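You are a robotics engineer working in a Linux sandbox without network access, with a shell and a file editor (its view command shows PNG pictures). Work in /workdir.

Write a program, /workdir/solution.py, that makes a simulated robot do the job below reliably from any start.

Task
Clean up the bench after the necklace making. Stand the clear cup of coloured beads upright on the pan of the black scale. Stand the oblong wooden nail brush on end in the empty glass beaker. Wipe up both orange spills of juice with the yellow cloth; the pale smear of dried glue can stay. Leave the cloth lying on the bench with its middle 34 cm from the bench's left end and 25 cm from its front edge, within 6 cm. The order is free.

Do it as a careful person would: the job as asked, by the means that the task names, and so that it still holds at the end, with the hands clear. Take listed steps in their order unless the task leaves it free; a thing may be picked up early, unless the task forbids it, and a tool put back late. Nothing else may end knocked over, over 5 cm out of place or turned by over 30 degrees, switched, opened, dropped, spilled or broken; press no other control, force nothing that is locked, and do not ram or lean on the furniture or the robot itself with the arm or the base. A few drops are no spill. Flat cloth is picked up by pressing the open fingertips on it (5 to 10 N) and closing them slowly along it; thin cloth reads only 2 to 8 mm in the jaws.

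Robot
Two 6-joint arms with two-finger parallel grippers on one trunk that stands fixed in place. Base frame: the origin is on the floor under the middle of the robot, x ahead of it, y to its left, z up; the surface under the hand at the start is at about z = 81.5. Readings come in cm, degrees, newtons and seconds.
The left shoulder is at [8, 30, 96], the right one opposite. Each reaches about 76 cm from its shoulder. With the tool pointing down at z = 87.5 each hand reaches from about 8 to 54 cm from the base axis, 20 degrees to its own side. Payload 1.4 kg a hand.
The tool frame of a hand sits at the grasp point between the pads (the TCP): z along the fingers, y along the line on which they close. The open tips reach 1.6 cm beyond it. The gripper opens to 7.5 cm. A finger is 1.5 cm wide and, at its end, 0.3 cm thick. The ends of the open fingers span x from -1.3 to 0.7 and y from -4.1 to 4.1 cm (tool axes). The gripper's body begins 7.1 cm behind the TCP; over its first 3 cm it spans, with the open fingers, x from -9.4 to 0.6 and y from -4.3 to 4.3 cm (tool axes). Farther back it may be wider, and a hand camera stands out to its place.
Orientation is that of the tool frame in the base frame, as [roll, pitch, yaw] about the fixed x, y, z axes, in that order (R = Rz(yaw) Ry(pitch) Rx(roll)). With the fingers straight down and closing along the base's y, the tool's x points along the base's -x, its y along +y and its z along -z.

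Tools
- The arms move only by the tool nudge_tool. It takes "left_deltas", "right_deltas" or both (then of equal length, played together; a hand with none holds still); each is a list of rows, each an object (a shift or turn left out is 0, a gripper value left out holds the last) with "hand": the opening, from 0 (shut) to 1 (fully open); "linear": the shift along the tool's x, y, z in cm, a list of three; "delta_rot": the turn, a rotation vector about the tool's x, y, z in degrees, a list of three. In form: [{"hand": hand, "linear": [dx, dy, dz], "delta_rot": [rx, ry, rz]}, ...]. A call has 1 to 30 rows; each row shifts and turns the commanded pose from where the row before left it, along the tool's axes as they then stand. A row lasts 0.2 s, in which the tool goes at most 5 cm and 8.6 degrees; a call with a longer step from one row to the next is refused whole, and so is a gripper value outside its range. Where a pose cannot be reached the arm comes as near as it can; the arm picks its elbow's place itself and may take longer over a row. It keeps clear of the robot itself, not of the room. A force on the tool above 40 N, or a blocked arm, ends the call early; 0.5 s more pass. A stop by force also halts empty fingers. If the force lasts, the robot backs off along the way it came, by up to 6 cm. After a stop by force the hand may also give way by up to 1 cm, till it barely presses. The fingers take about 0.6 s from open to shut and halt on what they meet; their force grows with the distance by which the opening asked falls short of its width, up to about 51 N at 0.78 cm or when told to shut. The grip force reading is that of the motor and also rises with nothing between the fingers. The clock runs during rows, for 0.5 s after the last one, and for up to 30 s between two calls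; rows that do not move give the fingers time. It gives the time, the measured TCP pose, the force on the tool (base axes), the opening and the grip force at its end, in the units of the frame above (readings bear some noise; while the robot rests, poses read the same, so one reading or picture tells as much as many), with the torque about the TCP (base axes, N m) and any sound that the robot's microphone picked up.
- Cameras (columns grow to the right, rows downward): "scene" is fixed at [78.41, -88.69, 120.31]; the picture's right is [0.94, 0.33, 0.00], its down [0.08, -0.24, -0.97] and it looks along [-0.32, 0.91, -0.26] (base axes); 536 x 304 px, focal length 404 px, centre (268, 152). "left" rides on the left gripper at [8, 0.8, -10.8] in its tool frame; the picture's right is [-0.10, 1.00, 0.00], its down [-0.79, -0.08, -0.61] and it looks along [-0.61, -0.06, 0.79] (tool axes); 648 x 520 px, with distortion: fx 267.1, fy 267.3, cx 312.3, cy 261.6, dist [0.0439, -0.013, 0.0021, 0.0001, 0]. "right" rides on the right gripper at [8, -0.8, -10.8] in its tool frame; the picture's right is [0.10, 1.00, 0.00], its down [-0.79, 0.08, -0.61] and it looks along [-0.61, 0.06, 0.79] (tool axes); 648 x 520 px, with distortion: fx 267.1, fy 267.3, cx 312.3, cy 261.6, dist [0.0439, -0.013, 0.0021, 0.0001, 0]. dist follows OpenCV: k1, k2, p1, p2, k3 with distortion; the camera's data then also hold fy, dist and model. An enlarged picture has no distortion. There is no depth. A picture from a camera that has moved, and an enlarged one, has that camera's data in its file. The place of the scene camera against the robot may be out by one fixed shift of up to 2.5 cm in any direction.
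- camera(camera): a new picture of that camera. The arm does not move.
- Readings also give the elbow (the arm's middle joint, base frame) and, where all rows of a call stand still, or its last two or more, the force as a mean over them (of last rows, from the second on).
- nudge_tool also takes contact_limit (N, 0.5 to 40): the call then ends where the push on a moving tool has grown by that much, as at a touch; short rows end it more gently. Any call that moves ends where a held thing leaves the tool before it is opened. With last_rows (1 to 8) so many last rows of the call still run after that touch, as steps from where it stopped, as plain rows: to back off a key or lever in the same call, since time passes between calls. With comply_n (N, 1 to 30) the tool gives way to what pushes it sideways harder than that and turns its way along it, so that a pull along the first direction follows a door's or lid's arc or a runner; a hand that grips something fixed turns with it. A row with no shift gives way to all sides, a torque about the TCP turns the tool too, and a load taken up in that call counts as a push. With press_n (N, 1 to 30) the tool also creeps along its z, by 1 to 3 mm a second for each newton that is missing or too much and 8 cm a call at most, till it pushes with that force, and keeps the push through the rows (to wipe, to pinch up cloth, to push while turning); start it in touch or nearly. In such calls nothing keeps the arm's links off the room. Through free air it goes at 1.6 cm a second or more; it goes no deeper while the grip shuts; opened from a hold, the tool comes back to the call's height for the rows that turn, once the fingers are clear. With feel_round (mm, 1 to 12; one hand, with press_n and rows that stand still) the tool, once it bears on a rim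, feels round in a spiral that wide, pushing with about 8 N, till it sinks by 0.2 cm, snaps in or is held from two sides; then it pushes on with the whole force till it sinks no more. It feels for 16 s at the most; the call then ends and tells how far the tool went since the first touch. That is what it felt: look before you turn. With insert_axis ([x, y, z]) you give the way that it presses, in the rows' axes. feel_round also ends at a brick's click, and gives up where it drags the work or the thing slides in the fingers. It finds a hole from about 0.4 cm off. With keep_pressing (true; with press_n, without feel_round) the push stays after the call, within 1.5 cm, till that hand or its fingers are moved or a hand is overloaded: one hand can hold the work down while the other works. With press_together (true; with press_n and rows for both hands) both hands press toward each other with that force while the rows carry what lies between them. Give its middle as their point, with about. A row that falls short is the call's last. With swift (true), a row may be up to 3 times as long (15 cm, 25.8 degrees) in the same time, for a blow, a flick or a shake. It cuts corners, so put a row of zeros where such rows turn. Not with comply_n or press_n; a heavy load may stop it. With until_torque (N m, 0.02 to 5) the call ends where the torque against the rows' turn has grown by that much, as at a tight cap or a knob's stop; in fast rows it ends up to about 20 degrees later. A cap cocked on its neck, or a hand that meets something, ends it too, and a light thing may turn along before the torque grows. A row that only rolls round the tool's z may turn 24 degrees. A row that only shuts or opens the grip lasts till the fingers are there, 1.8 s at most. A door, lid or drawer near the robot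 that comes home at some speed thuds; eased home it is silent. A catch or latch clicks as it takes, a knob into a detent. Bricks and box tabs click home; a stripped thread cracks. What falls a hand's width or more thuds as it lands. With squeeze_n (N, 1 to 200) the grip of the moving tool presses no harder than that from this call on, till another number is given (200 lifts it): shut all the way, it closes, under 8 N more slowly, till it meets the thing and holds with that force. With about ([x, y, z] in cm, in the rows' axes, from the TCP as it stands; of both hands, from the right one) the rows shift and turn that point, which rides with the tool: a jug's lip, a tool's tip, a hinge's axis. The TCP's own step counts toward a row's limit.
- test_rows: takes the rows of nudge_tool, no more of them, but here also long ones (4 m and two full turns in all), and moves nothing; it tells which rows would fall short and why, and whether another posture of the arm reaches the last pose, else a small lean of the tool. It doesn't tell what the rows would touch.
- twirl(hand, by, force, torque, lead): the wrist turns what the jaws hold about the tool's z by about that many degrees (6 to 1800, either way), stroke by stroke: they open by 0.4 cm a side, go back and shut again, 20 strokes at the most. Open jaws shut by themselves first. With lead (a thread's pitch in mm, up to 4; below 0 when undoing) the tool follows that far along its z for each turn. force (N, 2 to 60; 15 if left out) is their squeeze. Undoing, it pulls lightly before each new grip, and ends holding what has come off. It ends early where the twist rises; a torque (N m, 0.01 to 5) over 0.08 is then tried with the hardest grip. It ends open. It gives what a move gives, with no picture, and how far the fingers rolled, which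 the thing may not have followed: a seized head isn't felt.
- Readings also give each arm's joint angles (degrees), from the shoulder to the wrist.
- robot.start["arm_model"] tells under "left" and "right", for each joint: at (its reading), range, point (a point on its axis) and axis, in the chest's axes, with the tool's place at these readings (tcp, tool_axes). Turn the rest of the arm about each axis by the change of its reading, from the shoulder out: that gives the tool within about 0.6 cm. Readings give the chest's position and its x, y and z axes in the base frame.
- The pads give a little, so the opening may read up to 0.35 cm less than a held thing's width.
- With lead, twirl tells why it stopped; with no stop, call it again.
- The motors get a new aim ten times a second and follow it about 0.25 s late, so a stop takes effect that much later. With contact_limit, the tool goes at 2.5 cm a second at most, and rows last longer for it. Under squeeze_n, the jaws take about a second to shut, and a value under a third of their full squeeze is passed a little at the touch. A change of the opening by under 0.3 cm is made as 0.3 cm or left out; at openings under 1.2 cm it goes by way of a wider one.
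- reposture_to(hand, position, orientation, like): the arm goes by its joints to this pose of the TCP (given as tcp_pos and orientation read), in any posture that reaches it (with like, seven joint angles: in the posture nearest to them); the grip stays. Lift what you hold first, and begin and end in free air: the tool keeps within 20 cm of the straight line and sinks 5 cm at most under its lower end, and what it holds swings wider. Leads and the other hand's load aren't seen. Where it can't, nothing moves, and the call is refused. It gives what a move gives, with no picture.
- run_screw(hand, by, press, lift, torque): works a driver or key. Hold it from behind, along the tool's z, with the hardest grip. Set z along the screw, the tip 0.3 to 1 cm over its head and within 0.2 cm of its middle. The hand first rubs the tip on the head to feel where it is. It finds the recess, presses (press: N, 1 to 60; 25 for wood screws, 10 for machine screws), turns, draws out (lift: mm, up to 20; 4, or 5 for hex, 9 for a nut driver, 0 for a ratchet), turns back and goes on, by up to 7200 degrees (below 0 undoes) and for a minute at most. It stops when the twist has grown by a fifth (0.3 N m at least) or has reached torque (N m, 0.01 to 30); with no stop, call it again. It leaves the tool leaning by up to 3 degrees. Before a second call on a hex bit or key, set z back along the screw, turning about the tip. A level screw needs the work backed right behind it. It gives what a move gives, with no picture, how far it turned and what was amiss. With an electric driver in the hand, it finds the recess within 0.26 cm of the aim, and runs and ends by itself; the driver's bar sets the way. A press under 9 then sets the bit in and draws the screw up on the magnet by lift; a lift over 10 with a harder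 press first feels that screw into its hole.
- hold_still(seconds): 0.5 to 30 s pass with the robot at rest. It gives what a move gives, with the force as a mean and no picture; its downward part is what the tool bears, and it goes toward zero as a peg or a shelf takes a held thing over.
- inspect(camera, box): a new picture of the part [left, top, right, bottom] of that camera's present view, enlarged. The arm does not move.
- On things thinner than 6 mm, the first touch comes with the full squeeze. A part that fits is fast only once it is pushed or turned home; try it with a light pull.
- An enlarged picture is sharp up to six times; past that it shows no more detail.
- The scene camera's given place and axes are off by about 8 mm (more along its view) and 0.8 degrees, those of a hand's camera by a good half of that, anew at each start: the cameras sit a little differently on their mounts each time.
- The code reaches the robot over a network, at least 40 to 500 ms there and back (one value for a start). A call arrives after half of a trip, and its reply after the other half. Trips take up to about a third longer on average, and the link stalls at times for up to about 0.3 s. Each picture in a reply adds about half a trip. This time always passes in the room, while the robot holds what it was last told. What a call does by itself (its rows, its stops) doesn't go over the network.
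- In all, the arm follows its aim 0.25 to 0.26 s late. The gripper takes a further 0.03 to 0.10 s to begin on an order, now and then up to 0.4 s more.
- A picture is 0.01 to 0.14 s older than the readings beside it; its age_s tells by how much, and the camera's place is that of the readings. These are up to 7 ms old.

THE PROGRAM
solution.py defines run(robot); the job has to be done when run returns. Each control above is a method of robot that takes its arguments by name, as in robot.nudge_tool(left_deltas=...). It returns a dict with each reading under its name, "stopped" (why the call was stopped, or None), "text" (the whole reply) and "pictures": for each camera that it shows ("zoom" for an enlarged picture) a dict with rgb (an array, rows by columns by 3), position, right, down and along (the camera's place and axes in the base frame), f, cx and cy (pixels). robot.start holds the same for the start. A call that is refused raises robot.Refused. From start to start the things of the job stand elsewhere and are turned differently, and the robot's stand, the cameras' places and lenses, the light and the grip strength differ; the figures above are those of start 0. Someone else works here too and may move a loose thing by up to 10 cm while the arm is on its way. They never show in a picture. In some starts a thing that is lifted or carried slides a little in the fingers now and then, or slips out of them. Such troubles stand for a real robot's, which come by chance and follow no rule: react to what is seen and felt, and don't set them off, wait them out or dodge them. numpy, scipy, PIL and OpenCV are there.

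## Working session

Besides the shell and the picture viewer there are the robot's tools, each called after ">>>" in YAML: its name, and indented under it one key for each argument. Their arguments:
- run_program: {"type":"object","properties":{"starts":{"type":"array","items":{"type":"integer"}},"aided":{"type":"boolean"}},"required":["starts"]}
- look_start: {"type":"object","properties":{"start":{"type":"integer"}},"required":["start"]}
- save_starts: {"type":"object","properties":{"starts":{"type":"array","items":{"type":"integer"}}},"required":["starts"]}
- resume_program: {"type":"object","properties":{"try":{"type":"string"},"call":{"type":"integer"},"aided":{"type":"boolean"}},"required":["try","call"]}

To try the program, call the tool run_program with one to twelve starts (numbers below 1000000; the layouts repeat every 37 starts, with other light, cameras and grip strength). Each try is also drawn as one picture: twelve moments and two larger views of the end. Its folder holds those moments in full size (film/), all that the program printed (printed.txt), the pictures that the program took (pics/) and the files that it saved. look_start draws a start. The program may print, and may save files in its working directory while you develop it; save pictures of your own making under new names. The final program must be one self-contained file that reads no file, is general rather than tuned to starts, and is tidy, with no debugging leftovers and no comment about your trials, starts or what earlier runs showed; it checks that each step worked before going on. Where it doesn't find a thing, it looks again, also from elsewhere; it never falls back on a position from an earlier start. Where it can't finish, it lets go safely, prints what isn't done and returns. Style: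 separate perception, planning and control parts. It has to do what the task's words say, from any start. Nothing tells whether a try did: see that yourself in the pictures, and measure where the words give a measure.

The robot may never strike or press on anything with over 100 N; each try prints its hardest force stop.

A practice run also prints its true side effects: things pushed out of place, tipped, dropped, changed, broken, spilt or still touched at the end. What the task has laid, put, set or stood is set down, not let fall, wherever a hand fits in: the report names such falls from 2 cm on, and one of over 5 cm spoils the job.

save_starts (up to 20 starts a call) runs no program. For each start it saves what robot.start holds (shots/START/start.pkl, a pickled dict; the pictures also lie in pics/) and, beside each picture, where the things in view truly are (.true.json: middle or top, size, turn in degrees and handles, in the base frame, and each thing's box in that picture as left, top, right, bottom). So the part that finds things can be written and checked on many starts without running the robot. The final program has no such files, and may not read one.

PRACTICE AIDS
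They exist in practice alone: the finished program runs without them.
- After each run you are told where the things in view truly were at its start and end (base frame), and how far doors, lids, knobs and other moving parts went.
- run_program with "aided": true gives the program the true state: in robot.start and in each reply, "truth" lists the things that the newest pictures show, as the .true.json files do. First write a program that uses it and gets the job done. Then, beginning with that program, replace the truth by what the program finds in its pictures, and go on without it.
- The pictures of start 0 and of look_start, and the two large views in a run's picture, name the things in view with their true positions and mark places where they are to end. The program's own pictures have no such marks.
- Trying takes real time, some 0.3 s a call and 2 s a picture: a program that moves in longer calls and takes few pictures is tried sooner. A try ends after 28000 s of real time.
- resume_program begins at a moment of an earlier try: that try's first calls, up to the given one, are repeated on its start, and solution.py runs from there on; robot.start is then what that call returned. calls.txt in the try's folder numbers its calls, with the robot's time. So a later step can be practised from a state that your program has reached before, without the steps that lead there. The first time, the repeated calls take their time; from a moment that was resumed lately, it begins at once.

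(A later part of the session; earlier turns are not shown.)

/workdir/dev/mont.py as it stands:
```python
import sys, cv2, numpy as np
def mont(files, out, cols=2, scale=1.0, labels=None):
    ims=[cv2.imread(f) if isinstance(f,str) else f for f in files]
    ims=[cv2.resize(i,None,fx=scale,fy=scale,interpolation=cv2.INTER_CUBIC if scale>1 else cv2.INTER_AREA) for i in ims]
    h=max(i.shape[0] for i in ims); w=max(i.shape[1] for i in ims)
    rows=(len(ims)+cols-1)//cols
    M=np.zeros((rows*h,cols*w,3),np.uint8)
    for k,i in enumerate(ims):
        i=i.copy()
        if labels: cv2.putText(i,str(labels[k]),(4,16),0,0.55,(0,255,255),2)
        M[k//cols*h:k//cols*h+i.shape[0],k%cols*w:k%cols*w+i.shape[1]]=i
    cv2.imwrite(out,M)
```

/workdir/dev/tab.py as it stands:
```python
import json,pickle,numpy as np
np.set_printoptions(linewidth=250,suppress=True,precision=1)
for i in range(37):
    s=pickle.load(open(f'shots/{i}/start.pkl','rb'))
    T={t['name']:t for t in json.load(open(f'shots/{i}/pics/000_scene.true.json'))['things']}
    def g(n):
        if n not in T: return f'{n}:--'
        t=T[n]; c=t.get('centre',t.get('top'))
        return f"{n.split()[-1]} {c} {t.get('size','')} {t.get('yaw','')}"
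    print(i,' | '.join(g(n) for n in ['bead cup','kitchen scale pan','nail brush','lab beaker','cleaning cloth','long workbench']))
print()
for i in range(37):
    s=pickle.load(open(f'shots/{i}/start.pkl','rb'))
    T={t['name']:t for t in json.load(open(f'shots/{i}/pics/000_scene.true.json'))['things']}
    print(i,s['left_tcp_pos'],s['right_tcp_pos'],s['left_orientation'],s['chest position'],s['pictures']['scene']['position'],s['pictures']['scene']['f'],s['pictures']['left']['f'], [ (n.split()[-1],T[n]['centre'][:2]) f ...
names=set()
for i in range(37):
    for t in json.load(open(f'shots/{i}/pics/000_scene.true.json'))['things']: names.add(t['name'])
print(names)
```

View /workdir/view/sc1.png

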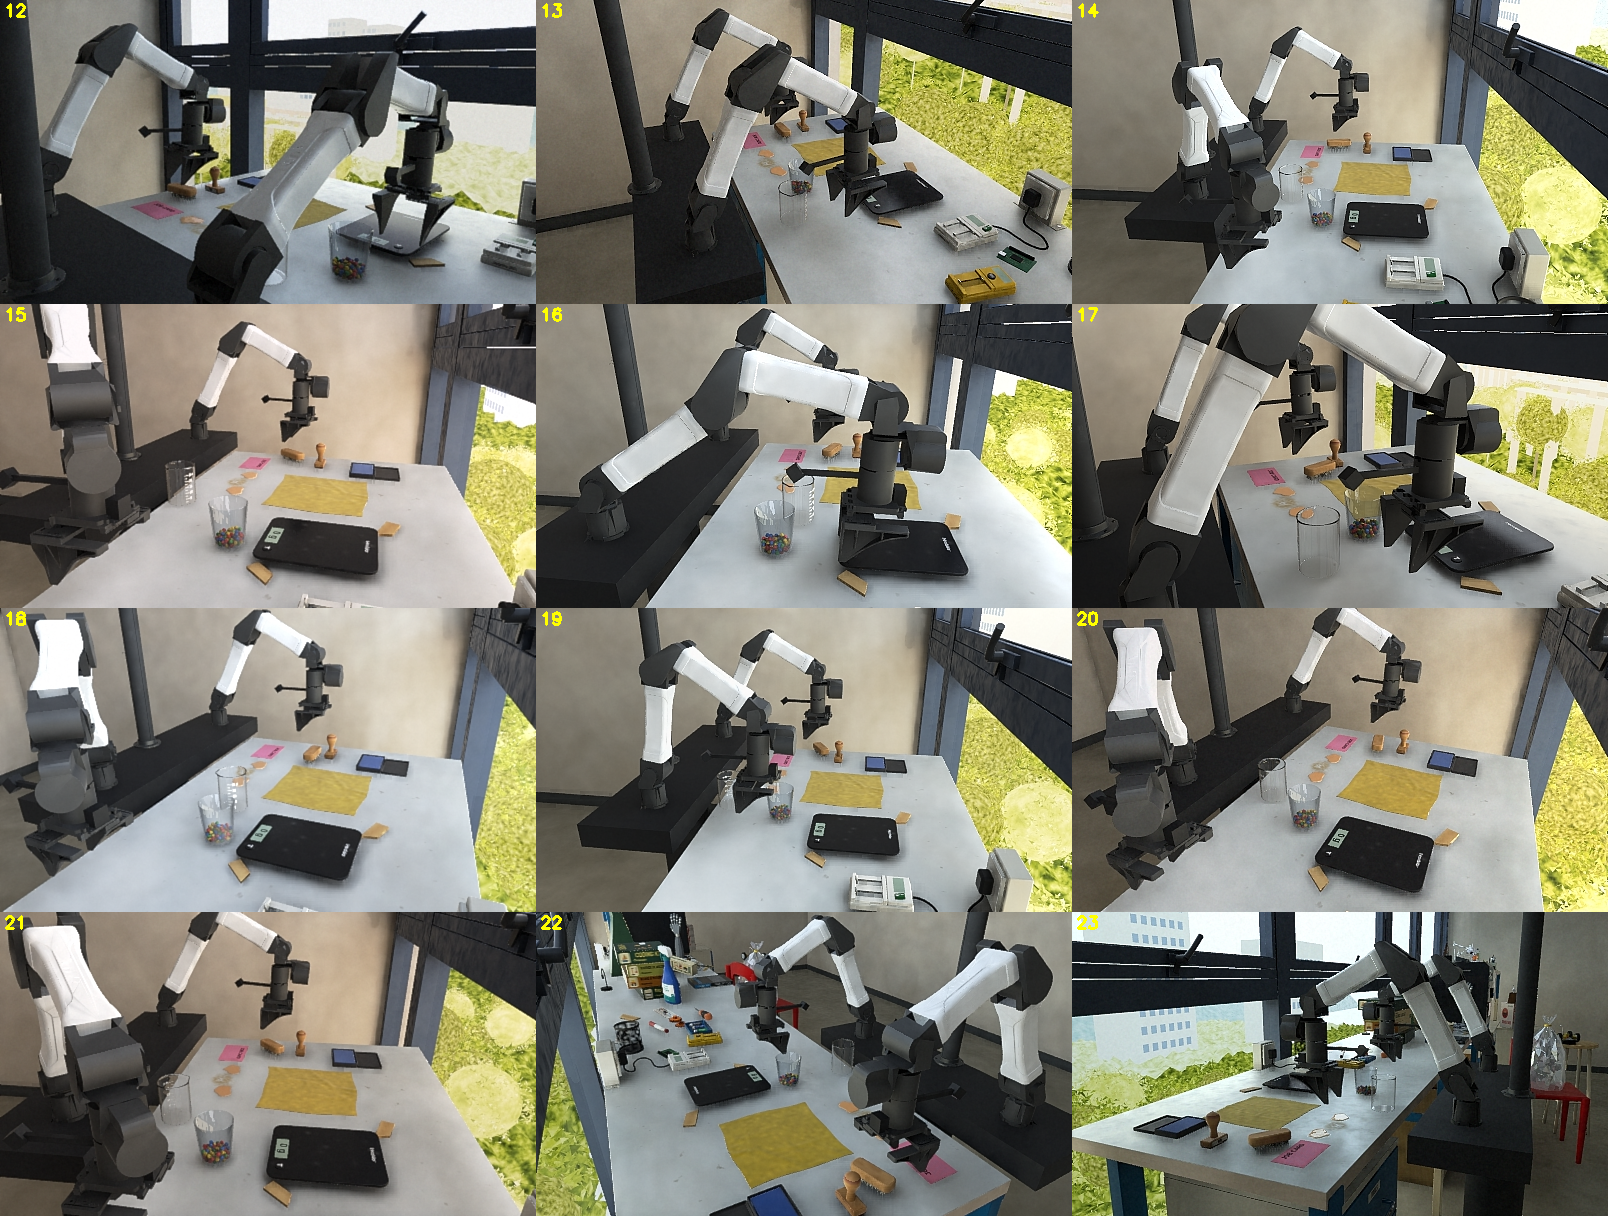

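View /workdir/view/a.png

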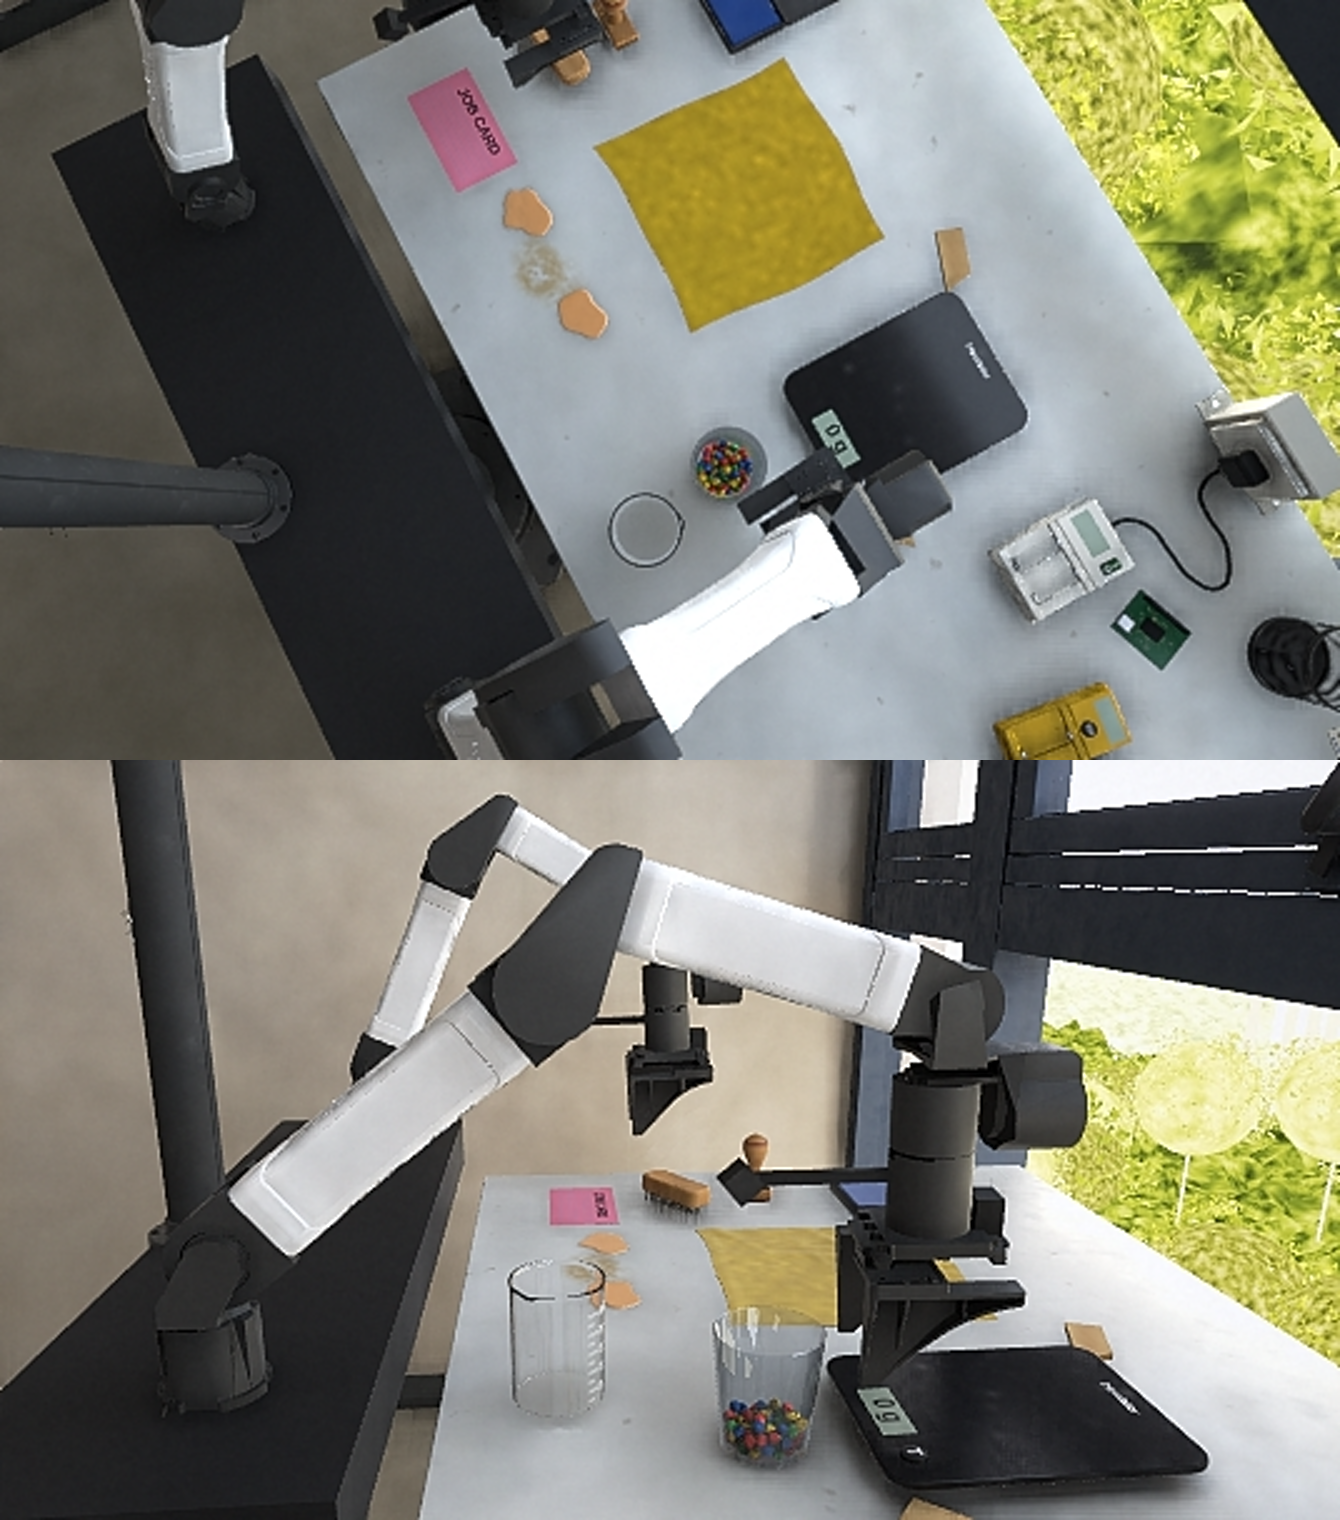

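```bash
cd /workdir
cat > solution.py <<'E'
import numpy as np, pickle
from scipy.spatial.transform import Rotation as Rot
LOG=[]
def pose(r,h): return np.array(r[h+'_tcp_pos']), Rot.from_euler('xyz',r[h+'_orientation'],degrees=True).as_matrix()
def rows(p0,R0,p1,R1,n):
    out=[]
    rv=Rot.from_matrix(R0.T@R1).as_rotvec()
    for i in range(n):
        R=R0@Rot.from_rotvec(rv*i/n).as_matrix()
        out.append(dict(linear=list(R.T@(p1-p0)/n),delta_rot=list(np.degrees(rv/n))))
    return out
def run(robot):
    r=robot.start
    def log(tag,r):
        LOG.append((tag,r)); print('---',tag,{k:v for k,v in r.items() if k not in('text','pictures','truth','arm_model')},list(r.get('pictures',{})))
        return r
    D=np.diag([-1.,1,-1])
    cl=pose(r,'left'); cr=pose(r,'right')
    def go(tag,l,rr,n):
        nonlocal cl,cr
        res=robot.nudge_tool(left_deltas=rows(*cl,*l,n),right_deltas=rows(*cr,*rr,n))
        cl,cr=l,rr
        print('cmd',l[0],rr[0])
        return log(tag,res)
    r=go('up',(cl[0]+[0,0,15],D),(cr[0]+[0,0,15],D),6)
    print(r['text'])
    for k in range(3):
        r=log('zero',robot.nudge_tool(left_deltas=[{}],right_deltas=[{}]))
    Ry=lambda a:Rot.from_euler('y',a,degrees=True).as_matrix()
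    r=go('s1',(np.array([40,20,112.]),D),(np.array([40,-20,112.]),D),10)
    for c in('left','right','scene'): log('cam',robot.camera(camera=c))
    r=go('s2',(np.array([36,20,108.]),Ry(15)@D),(np.array([36,-20,108.]),Ry(15)@D),10)
    for c in('left','right'): log('cam',robot.camera(camera=c))
    r=go('s3',(np.array([44,30,98.]),D),(np.array([38,-22,100.]),D),10)
    for c in('left','right'): log('cam',robot.camera(camera=c))
    r=log('zoom',robot.inspect(camera='left',box=[220,100,420,260]))
    print(r['text']); print({k:v for k,v in r['pictures']['zoom'].items() if k!='rgb'}, r['pictures']['zoom']['rgb'].shape)
    print(r.get('truth'))
    t=robot.test_rows(left_deltas=[dict(linear=[-40,0,0])]); print(t)
    pickle.dump(LOG,open('log.pkl','wb'))
E
```

```text
(no output)
```

>>> run_program:
  starts: [0]
  aided: true

```text
start 0: the program ran to its end; ended at 10 s after 16 calls; force stops 0; side effects: none; picture: runs/004_start0/film.png
truly, at the start (base frame, cm): bead cup middle [40.4, -26.8, 85.8], turned -80.0 degrees; kitchen scale pan top [61.8, -23.0, 83.3], turned -90.0 degrees; nail brush middle [46.6, 30.0, 83.2], turned -78.0 degrees; lab beaker middle [27.5, -17.4, 86.2], turned -173.0 degrees; cleaning cloth middle [56.2, 5.8, 81.6], its own corners [[43.9, 18.4, 81.6], [43.5, -5.5, 81.7], [67.7, -6.2, 81.6], [68.1, 17.7, 81.6]], 100% lying open; long workbench top [56.0, -45.0, 81.5], turned -90.0 degrees; index card middle [32.0, 27.0, 81.6], turned -90.0 degrees; rubber stamp middle [53.0, 30.0, 85.4], turned -90.0 degrees; battery tester middle [57.0, -60.0, 82.9], turned -98.0 degrees; plywood offcut middle [52.0, -34.0, 81.8], turned -40.0 degrees; ink pad middle [70.0, 26.0, 82.3], turned -90.0 degrees; left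 spring contact middle [61.1, -43.2, 84.1], slid to -0.0 (shut 0.0, open 0.4); battery tray middle [56.0, -74.0, 82.4], turned -90.0 degrees; kitchen scale tare button middle [51.4, -28.5, 83.4], slid to -0.0 (shut 0.0, open 0.2); rechargeable battery middle [56.0, -78.2, 82.6], turned 0.0 degrees; battery charger middle [66.0, -45.0, 82.9], turned -90.0 degrees
truly, at the end (base frame, cm): bead cup middle [40.4, -26.8, 85.8], turned -80.0 degrees; kitchen scale pan top [61.8, -23.0, 83.3], turned -90.0 degrees; nail brush middle [46.6, 30.0, 83.2], turned -78.0 degrees; lab beaker middle [27.5, -17.4, 86.2], turned -173.0 degrees; cleaning cloth middle [56.2, 5.8, 81.6], its own corners [[43.9, 18.4, 81.6], [43.5, -5.5, 81.7], [67.7, -6.2, 81.6], [68.1, 17.7, 81.6]], 100% lying open; long workbench top [56.0, -45.0, 81.5], turned -90.0 degrees; rubber stamp middle [53.0, 30.0, 85.4], turned -90.0 degrees; tester spring contact middle [52.1, -59.3, 84.1], slid to -0.0 (shut 0.0, open 0.4); index card middle [32.0, 27.0, 81.6], turned -90.0 degrees; battery tester middle [57.0, -60.0, 82.9], turned -98.0 degrees; ink pad middle [70.0, 26.0, 82.3], turned -90.0 degrees; test key middle [59.2, -60.3, 84.4], slid to -0.0 (shut 0.0, open 0.2); plywood offcut middle [52.0, -34.0, 81.8], turned -40.0 degrees; right spring contact middle [61.1, -46.8, 84.1], slid to -0.0 (shut 0.0, open 0.4); left spring contact middle [61.1, -43.2, 84.1], slid to -0.0 (shut 0.0, open 0.4); rechargeable battery middle [56.0, -70.2, 82.6], turned 0.0 degrees
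truly, parts that move: left spring contact slides from 0 (shut) to 4 (open) mm: -0 at the start, -0 to -0 on the way, -0 at the end; kitchen scale tare button slides from 0 (shut) to 2 (open) mm: -0 at the start, -0 to -0 on the way, -0 at the end; tester spring contact slides from 0 (shut) to 4 (open) mm: -0 at the start, -0 to -0 on the way, -0 at the end; test key slides from 0 (shut) to 2 (open) mm: -0 at the start, -0 to -0 on the way, -0 at the end; right spring contact slides from 0 (shut) to 4 (open) mm: -0 at the start, -0 to -0 on the way, -0 at the end
'row 1 (row 1: joint 4 at its end (1 is at the shoulder); short by 33.8 cm and 0.0 degrees; no clear posture reaches the last pose from here)', 'truth': [{'name': 'bead cup', 'centre': [40.4, -26.8, 85.8], 'size': [7.6, 7.4, 8.5], 'yaw': -80.0, 'tilt': 0, 'foot_top_z': [81.5, 90.0]}, {'name': 'kitchen scale pan', 'top': [61.8, -23.0, 83.3], 'size': [14.6, 14.0], 'yaw': -90.0}, {'name': 'nail brush', 'centre': [46.6, 30.0, 83.2], 'size': [9.5, 3.6, 3.4], 'yaw': -78.0, 'tilt': 0, 'foot_top_z': [81.5, 84.9]}, {'name': 'lab beaker', 'centre': [27.5, -17.4, 86.2], 'size': [7.5, 7.1, 9.5], 'yaw': -173.0, 'tilt': 0, 'foot_top_z': [81.5, 91.0]}, {'name': 'cleaning cloth', 'centre': [56.2, 5.8, 81.6], 'corners': [[67.7, -6.2, 81.6], [68.1, 17.7, 81.6], [43.9, 18.4, 81.6], [43.5, -5.5, 81.7]], 'top_z': 81.8, 'own_corners': [[43.9, 18.4, 81.6], [43.5, -5.5, 81.7], [67.7, -6.2, 81.6], [68.1, 17.7, 81.6]], 'lies_open': 1.0}, {'name': 'long workbench', 'top': [56.0, -45.0, 81.5], 'size': [164.0, 68.0], 'yaw': -90.0}, {'name': 'rubber stamp', 'centre': [53.0, 30.0, 85.4], 'size': [6.2, 3.2, 7.8], 'yaw': -90.0, 'tilt': 0, 'foot_top_z': [81.5, 89.3], 'handles': [[53.0, 30.0, 87.6]]}, {'name': 'tester spring contact', 'centre':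 [52.1, -59.3, 84.1], 'moves': 'slides', 'axis': [-0.99, 0.14, 0.0], 'now': -0.0, 'shut_open': [0.0, 0.4]}, {'name': 'index card', 'centre': [32.0, 27.0, 81.6], 'size': [12.7, 7.6, 0.2], 'yaw': -90.0, 'tilt': 0, 'foot_top_z': [81.5, 81.7]}, {'name': 'battery tester', 'centre': [57.0, -60.0, 82.9], 'size': [6.2, 12.5, 2.8], 'yaw': -98.0, 'tilt': 0, 'foot_top_z': [81.5, 84.3]}, {'name': 'ink pad', 'centre': [70.0, 26.0, 82.3], 'size': [11.0, 14.4, 1.6], 'yaw': -90.0, 'tilt': 0, 'foot_top_z': [81.5, 83.1]}, {'name': 'test key', 'centre': [59.2, -60.3, 84.4], 'handles': [[59.2, -60.3, 84.6]], 'moves': 'slides', 'axis': [0.0, 0.0, -1.0], 'now': -0.0, 'shut_open': [0.0, 0.2]}, {'name': 'plywood offcut', 'centre': [52.0, -34.0, 81.8], 'size': [6.0, 2.5, 0.6], 'yaw': -40.0, 'tilt': 0, 'foot_top_z': [81.5, 82.1]}, {'name': 'right spring contact', 'centre': [61.1, -46.8, 84.1], 'moves': 'slides', 'axis': [-1.0, 0.0, 0.0], 'now': -0.0, 'shut_open': [0.0, 0.4]}, {'name': 'left spring contact', 'centre': [61.1, -43.2, 84.1], 'moves': 'slides', 'axis': [-1.0, 0.0, 0.0], 'now': -0.0, 'shut_open': [0.0, 0.4]}, {'name': 'rechargeable battery', 'centre': [56.0, -70.2, 82.6], 'size': [5.0, 1.4, 1.4], 'yaw': 0.0, 'tilt': 15, 'foot_top_z': [81.7, 83.5]}], 'pictures': {}}
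```

```bash
cd /workdir; ls -R runs/004_start0 | head -80; cut -c1-420 runs/004_start0/printed.txt | head -70; cat runs/004_start0/calls.txt | cut -c1-200
```

```text
runs/004_start0:
calls.txt
film
film.png
log.pkl
pics
printed.txt
solution.py

runs/004_start0/film:
00_0s.png
01_0s.png
02_5s.png
03_5s.png
04_5s.png
05_5s.png
06_5s.png
07_5s.png
08_5s.png
09_5s.png
10_10s.png
11_10s.png

runs/004_start0/pics:
000_left.json
000_left.png
000_right.json
000_right.png
000_scene.json
000_scene.png
006_left.json
006_left.png
007_right.json
007_right.png
009_scene.json
009_scene.png
011_left.json
011_left.png
012_right.json
012_right.png
014_left.json
014_left.png
015_right.json
015_right.png
016_zoom.json
016_zoom.png
cmd [ 39.74  29.77 103.55] [ 32.27 -54.1  103.63]
--- up {'stopped': None, 'time': 1.6, 'left_tcp_pos': [39.6, 29.76, 100.66], 'left_orientation': [-179.7, -0.1, 179.9], 'left_wrist_force': [-6.4, -0.8, -3.7], 'left_torque': [0.02, -0.04, 0.01], 'left_gripper_width': 7.49, 'left_grasp_force': 0.1, 'left_joint angles': [0.3, 25.2, 0.0, 67.5, 87.3, 89.7, 0.1], 'left_elbow': [19.29, 29.92, 119.9], 'right_tcp_pos': [32.31, -53.96, 100.47], 'right_orientation': [-179.5, 
time: 1.6
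left_tcp_pos: [39.6, 29.76, 100.66]
left_orientation: [-179.7, -0.1, 179.9]
left_wrist_force: [-6.4, -0.8, -3.7]
left_torque: [0.02, -0.04, 0.01]
left_gripper_width: 7.49
left_grasp_force: 0.1
left_joint angles: [0.3, 25.2, 0.0, 67.5, 87.3, 89.7, 0.1]
left_elbow: [19.29, 29.92, 119.9]
right_tcp_pos: [32.31, -53.96, 100.47]
right_orientation: [-179.5, 0.1, -180.0]
right_wrist_force: [4.7, -0.9, 2.2]
right_torque: [-0.05, 0.02, -0.06]
right_gripper_width: 7.49
right_grasp_force: 0.0
right_joint angles: [-37.8, 27.2, 0.0, 65.1, 87.3, 90.4, -37.8]
right_elbow: [17.11, -38.6, 119.52]
right hand out of reach, approached as far as the arm can: row 5 (row 5: joint 4 at its end (1 is at the shoulder); short by 0.4 cm and 0.0 degrees)
left joints allow a turn about the tool's z of: [120.0, -120.0]
right joints allow a turn about the tool's z of: [10.0, -80.0]
chest position: [-0.0, -0.01, 95.99]
chest axes: [[1.0, 0.0, 0.0], [0.0, 1.0, 0.0], [0.0, 0.0, 1.0]]
--- zero {'stopped': None, 'time': 2.4, 'left_tcp_pos': [39.61, 29.75, 100.67], 'left_orientation': [-179.7, 0.0, 179.8], 'left_wrist_force': [-3.8, -0.1, -1.7], 'left_mean force': [-2.89, 0.19, -2.31], 'left_torque': [-0.05, 0.0, -0.02], 'left_gripper_width': 7.49, 'left_grasp_force': 0.0, 'left_joint angles': [0.3, 25.2, 0.0, 67.5, 87.3, 89.7, 0.1], 'left_elbow': [19.21, 29.9, 119.9], 'right_tcp_pos': [32.3, -53.97
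--- zero {'stopped': None, 'time': 3.2, 'left_tcp_pos': [39.61, 29.75, 100.67], 'left_orientation': [-179.7, 0.0, 179.8], 'left_wrist_force': [-3.0, -0.3, -2.3], 'left_mean force': [-3.06, -0.17, -2.35], 'left_torque': [0.0, -0.03, -0.03], 'left_gripper_width': 7.49, 'left_grasp_force': 0.0, 'left_joint angles': [0.3, 25.2, 0.0, 67.5, 87.3, 89.7, 0.1], 'left_elbow': [19.21, 29.9, 119.9], 'right_tcp_pos': [32.3, -53.9
--- zero {'stopped': None, 'time': 4.1, 'left_tcp_pos': [39.61, 29.75, 100.68], 'left_orientation': [-179.7, 0.0, 179.8], 'left_wrist_force': [-2.9, -0.8, -3.2], 'left_mean force': [-2.42, 0.12, -2.13], 'left_torque': [-0.06, 0.0, -0.03], 'left_gripper_width': 7.49, 'left_grasp_force': 0.1, 'left_joint angles': [0.3, 25.2, 0.0, 67.5, 87.3, 89.7, 0.1], 'left_elbow': [19.21, 29.9, 119.9], 'right_tcp_pos': [32.3, -53.97
cmd [ 40.  20. 112.] [ 40. -20. 112.]
--- s1 {'stopped': None, 'time': 4.9, 'left_tcp_pos': [39.62, 29.75, 100.68], 'left_orientation': [-179.7, 0.0, 179.8], 'left_wrist_force': [-2.3, -1.0, -2.5], 'left_torque': [-0.04, -0.02, -0.04], 'left_gripper_width': 7.49, 'left_grasp_force': 0.2, 'left_joint angles': [0.3, 25.2, 0.0, 67.5, 87.3, 89.7, 0.1], 'left_elbow': [19.21, 29.9, 119.9], 'left hand out of reach, approached as far as the arm can': 'row 1 (row
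--- cam {'stopped': None, 'taken': ''} ['left']
--- cam {'stopped': None, 'taken': ''} ['right']
--- cam {'stopped': None, 'taken': ''} ['scene']
cmd [ 36.  20. 108.] [ 36. -20. 108.]
--- s2 {'stopped': None, 'time': 6.7, 'left_tcp_pos': [38.89, 29.72, 100.16], 'left_orientation': [-179.8, -2.0, 179.8], 'left_wrist_force': [2.2, 0.2, 2.1], 'left_torque': [0.02, -0.04, -0.03], 'left_gripper_width': 7.49, 'left_grasp_force': 0.1, 'left_joint angles': [0.4, 25.2, 0.0, 69.1, 87.7, 89.8, 0.2], 'left_elbow': [19.21, 29.9, 119.9], 'left hand out of reach, approached as far as the arm can': 'row 3 (row 3:
--- cam {'stopped': None, 'taken': ''} ['left']
--- cam {'stopped': None, 'taken': ''} ['right']
cmd [44. 30. 98.] [ 38. -22. 100.]
--- s3 {'stopped': None, 'time': 9.6, 'left_tcp_pos': [48.55, 39.55, 92.16], 'left_orientation': [179.9, 12.1, -179.8], 'left_wrist_force': [-5.2, -1.5, -0.3], 'left_torque': [0.06, 0.04, 0.03], 'left_gripper_width': 7.49, 'left_grasp_force': 0.0, 'left_joint angles': [-12.4, 36.4, 0.0, 68.9, 62.9, 87.6, -11.9], 'left_elbow': [23.31, 33.8, 117.29], 'right_tcp_pos': [35.22, -52.63, 92.68], 'right_orientation': [-179.6
--- cam {'stopped': None, 'taken': ''} ['left']
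--- cam {'stopped': None, 'taken': ''} ['right']
--- zoom {'stopped': None, '3.26 times; it has an f, cx and cy of its own': ''} ['zoom']
3.26 times; it has an f, cx and cy of its own
{'position': array([ 38.46,  40.25, 101.  ]), 'right': array([0.0916, 0.9956, 0.0222]), 'down': array([ 0.6428, -0.0762,  0.7623]), 'along': array([ 0.7605, -0.0557, -0.6469]), 'f': 870.6, 'cx': 299.2, 'cy': 523.0, 'age_s': 0.085} (520, 648, 3)
[{'name': 'bead cup', 'centre': [40.4, -26.8, 85.8], 'size': [7.6, 7.4, 8.5], 'yaw': -80.0, 'tilt': 0, 'foot_top_z': [81.5, 90.0]}, {'name': 'kitchen scale pan', 'top': [61.8, -23.0, 83.3], 'size': [14.6, 14.0], 'yaw': -90.0}, {'name': 'nail brush', 'centre': [46.6, 30.0, 83.2], 'size': [9.5, 3.6, 3.4], 'yaw': -78.0, 'tilt': 0, 'foot_top_z': [81.5, 84.9]}, {'name': 'lab beaker', 'centre': [27.5, -17.4, 86.2], 'size':
{'stopped': None, 'text': 'left hand would fall short: row 1 (row 1: joint 4 at its end (1 is at the shoulder); short by 33.8 cm and 0.0 degrees; no clear posture reaches the last pose from here)', 'left hand would fall short': 'row 1 (row 1: joint 4 at its end (1 is at the shoulder); short by 33.8 cm and 0.0 degrees; no clear posture reaches the last pose from here)', 'truth': [{'name': 'bead cup', 'centre': [40.4, 
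1 1.6 s nudge_tool
2 2.4 s nudge_tool
3 3.2 s nudge_tool
4 4.1 s nudge_tool
5 4.9 s nudge_tool
6 5.0 s camera
7 5.2 s camera
8 5.4 s camera
9 6.7 s nudge_tool
10 6.8 s camera
11 7.0 s camera
12 9.6 s nudge_tool
13 9.8 s camera
14 9.9 s camera
15 10.1 s inspect
16 10.3 s test_rows
```

```bash
cd /workdir; cat > dev/kin0.py <<'E'
import numpy as np
from scipy.spatial.transform import Rotation as Rot
def rot(axis,deg):
    return Rot.from_rotvec(np.radians(deg)*np.asarray(axis,float)).as_matrix()
X,Y,Z=np.eye(3)
DOWN=np.diag([-1.,1,-1])
class Arm:
    UP=26.4; FORE=25.22; BEND=13.76; WR=7.39; OFF=np.array([4.4,0,16.65])
    LO=np.array([-148,-88,2,-88,2,-118.]); HI=np.array([173,118,175,88,178,118.])
    def __init__(s,side):
        s.sg=1 if side=='left' else -1
        s.base=np.array([6,30.*s.sg,96])
    def fk(s,q):
        a=-s.sg*q[0]; Rz=rot(Z,a)
        d=lambda t:np.array([np.sin(np.radians(t)),0,np.cos(np.radians(t))])
        sh=np.array([2.,0,0]); el=sh+s.UP*d(q[1]); w5=el+s.FORE*d(q[1]+q[2]-s.BEND); th=q[1]+q[2]+q[3]
        w=w5+s.WR*d(th)
        R=Rz@rot(Y,th)@rot(X,-s.sg*(q[4]-90))@rot(Z,-s.sg*q[5])
        return s.base+Rz@w+R@s.OFF,R
    def ik(s,p,R):
        w=p-R@s.OFF-s.base
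        a=np.degrees(np.arctan2(w[1],w[0])); L=rot(Z,-a)@R
        z=L[:,2]; th=np.degrees(np.arctan2(z[0],z[2]))%360
        b=np.degrees(np.arcsin(-z[1]))
        M=(rot(Y,th)@rot(X,b)).T@L; c=np.degrees(np.arctan2(M[1,0],M[0,0]))
        r=np.hypot(w[0],w[1])-2-s.WR*np.sin(np.radians(th)); h=w[2]-s.WR*np.cos(np.radians(th))
        k=(r*r+h*h-s.UP**2-s.FORE**2)/(2*s.UP*s.FORE)
        if abs(k)>1: return None
        e=np.arccos(k); q2=np.degrees(np.arctan2(r,h)-np.arctan2(s.FORE*np.sin(e),s.UP+s.FORE*np.cos(e)))
        q4=np.degrees(e)+s.BEND
        return np.array([-s.sg*a,q2,q4,th-q2-q4,90-s.sg*b,-s.sg*c])
    def margin(s,p,R):
        q=s.ik(p,R)
        if q is None: return -99
        return min((q-s.LO).min(),(s.HI-q).min(),q[2]-s.BEND-15)
def tool(yaw,tilt,roll=0):
    return rot(Z,yaw)@rot(Y,-tilt)@DOWN@rot(X,roll)
E
cat > /tmp/t.py <<'E'
import sys; sys.path.insert(0,'dev')
from kin0 import *
import pickle
np.set_printoptions(suppress=True,precision=2,linewidth=200)
L=pickle.load(open('runs/004_start0/log.pkl','rb'))
for tag,r in L:
    if 'time' not in r or tag=='zero': continue
    for h in('left','right'):
        A=Arm(h); q=np.delete(r[h+'_joint angles'],2); p,R=A.fk(q)
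        Rm=Rot.from_euler('xyz',r[h+'_orientation'],degrees=True).as_matrix()
        print(tag,h,q,p-r[h+'_tcp_pos'],np.degrees(Rot.from_matrix(R.T@Rm).as_rotvec()),A.ik(np.array(r[h+'_tcp_pos']),Rm)-q)
E
python3 /tmp/t.py
```

```text
up left [ 0.3 25.2 67.5 87.3 89.7  0.1] [-0.01 -0.03  0.03] [ 0.   0.1 -0.1] [-0.06  0.12 -0.09  0.07 -0.    0.04]
up right [-37.8  27.2  65.1  87.3  90.4 -37.8] [-0.   -0.01 -0.02] [-0.06 -0.03 -0.  ] [-0.02  0.03 -0.1   0.09 -0.07 -0.02]
s1 left [ 0.3 25.2 67.5 87.3 89.7  0.1] [-0.03 -0.02  0.01] [ 0. -0.  0.] [-0.03  0.07 -0.09  0.02  0.   -0.03]
s1 right [-33.2  24.6  67.3  87.8  90.4 -33.6] [-0.01  0.03 -0.02] [ 0.   -0.07  0.1 ] [-0.05  0.01 -0.09  0.02 -0.04  0.05]
s2 left [ 0.4 25.2 69.1 87.7 89.8  0.2] [-0.01 -0.02  0.  ] [ 0.01 -0.    0.  ] [-0.04  0.02 -0.03  0.01 -0.01 -0.04]
s2 right [-33.1  24.4  71.   87.8  92.5 -33.3] [-0.    0.01 -0.01] [-0.03  0.05 -0.04] [-0.    0.08 -0.12  0.1   0.01 -0.04]
s3 left [-12.4  36.4  68.9  62.9  87.6 -11.9] [-0.03  0.01 -0.02] [ 0.03 -0.06  0.04] [ 0.01 -0.   -0.05 -0.   -0.04 -0.02]
s3 right [-36.3  22.3  88.9  60.6  84.5 -35.7] [-0.02 -0.01  0.01] [ 0.03  0.06 -0.07] [ 0.06  0.03 -0.02  0.02  0.06 -0.01]
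```

```bash
cd /workdir; cat > dev/probe_head.py <<'E'

import pickle
LOG=[]
def pose(r,h): return np.array(r[h+'_tcp_pos']), Rot.from_euler('xyz',r[h+'_orientation'],degrees=True).as_matrix()
class Bot:
    def __init__(s,robot):
        s.robot=robot; s.r=robot.start; s.arm={h:Arm(h) for h in('left','right')}
    def pose(s,h): return pose(s.r,h)
    def path(s,h,p1,R1,joint=False,step=4,turn=7):
        p0,R0=s.pose(h); A=s.arm[h]
        ang=np.degrees(Rot.from_matrix(R0.T@R1).magnitude())
        n=int(max(1,np.ceil(np.linalg.norm(p1-p0)/step),np.ceil(ang/turn)))
        if joint:
            q0,q1=A.ik(p0,R0),A.ik(p1,R1)
            n=int(max(n,np.abs(q1-q0).max()/turn)*1.3)+1
            return [A.fk(q0+(q1-q0)*i/n) for i in range(n+1)]
        rv=Rot.from_matrix(R0.T@R1).as_rotvec()
        return [(p0+(p1-p0)*i/n,R0@Rot.from_rotvec(rv*i/n).as_matrix()) for i in range(n+1)]
    def rows(s,P):
        return [dict(linear=list(Ra.T@(b-a)),delta_rot=list(np.degrees(Rot.from_matrix(Ra.T@Rb).as_rotvec()))) for (a,Ra),(b,Rb) in zip(P,P[1:])]
    def call(s,h,rows,**kw):
        for i in range(0,len(rows),30):
            s.r=s.robot.nudge_tool(**{h+'_deltas':rows[i:i+30]},**kw)
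            if s.r['stopped']: break
        return s.r
    def go(s,h,p1,R1,joint=False,step=4,turn=7,hand=None,**kw):
        p1=np.array(p1,float)
        rows=s.rows(s.path(h,p1,R1,joint,step,turn))
        if hand is not None: rows[0]['hand']=hand
        s.call(h,rows,**kw)
        p,R=s.pose(h)
        print('go',h,np.round(p1,1),'err',np.round(p-p1,2),np.round(np.degrees(Rot.from_matrix(R@R1.T).as_rotvec()),1),'m',round(s.arm[h].margin(p1,R1)),'F',s.r[h+'_wrist_force'],'w',s.r[h+'_gripper_width'],s.r['stopped'],[k for k in s.r if 'reach' in k or 'sound' in k],s.r['time'])
    def snap(s,c,tag='',box=None):
        r=s.robot.camera(camera=c) if box is None else s.robot.inspect(camera=c,box=box)
        pic=r['pictures'][c if box is None else 'zoom']
        LOG.append(dict(tag=tag,cam=c,pic=pic,state={k:v for k,v in s.r.items() if k not in('pictures','truth')},truth=r.get('truth')))
        return pic
    def save(s): pickle.dump(LOG,open('log.pkl','wb'))
def project(pic,P):
    d=np.asarray(P)-pic['position']; z=d@pic['along']
    return np.array([pic['cx']+pic['f']*(d@pic['right'])/z,pic['cy']+pic['f']*(d@pic['down'])/z])
E
cat > /tmp/main.py <<'E'
def run(robot):
    b=Bot(robot)
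    sc=robot.start['pictures']['scene']
    def zoom(h,tag,half=45):
        p,R=b.pose(h); u=project(sc,p+R@[-2,0,-8])
        u=np.clip(u,[half*1.76,half],[536-half*1.76,304-half])
        b.snap('scene',tag,[u[0]-half*1.76,u[1]-half,u[0]+half*1.76,u[1]+half])
    for h in('left','right'):
        p,R=b.pose(h); b.go(h,p+[0,0,9],DOWN)
    h='right'
    for p,yaw,tilt,roll in [([38,-30,98],0,0,0),([38,-30,98],0,0,0),([38,-30,98],0,0,0)]:
        b.go(h,p,tool(yaw,tilt,roll),True)
    b.snap(h); zoom(h,'side',75)
    b.go(h,[38,-30,98],tool(90,0),True); b.snap(h); zoom(h,'back',75)
    b.go(h,[38,-30,98],tool(-90,0),True); b.snap(h); zoom(h,'front',75)
    b.go(h,[38,-30,98],tool(-90,0),True,hand=0); b.call(h,[{},{}]); b.snap(h); zoom(h,'front',75)
    b.go(h,[38,-30,98],tool(0,0),True,hand=0); b.snap(h)
    b.go(h,[30,-30,101],tool(0,0),True,hand=1); b.snap(h)
    for p,yaw,tilt,roll in [([30,-15,101],30,0,0),([46,-25,98],0,0,0),([50,-25,104],0,20,0),([56,-25,96],0,35,0),([36,-22,102],90,-25,0),([36,-10,102],90,-20,0),([40,-45,96],90,0,0),([30,-50,100],0,0,0)]:
        b.go(h,p,tool(yaw,tilt,roll),True); b.snap(h)
    h='left'
    for p,yaw,tilt,roll in [([40,25,99],0,0,0),([30,20,101],0,0,0),([32,8,100],-30,0,0),([46,15,96],0,0,0),([36,15,103],-90,-25,0),([36,15,103],60,-15,0),([44,10,96],-45,0,0),([44,10,96],-45,30,0),([36,8,90],0,0,0),([44,22,92],0,0,0)]:
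        b.go(h,p,tool(yaw,tilt,roll),True); b.snap(h)
    b.snap(h,'zoom',[224,180,424,340])
    b.save()
E
cat dev/kin0.py dev/probe_head.py /tmp/main.py > solution.py
```

```text
(no output)
```

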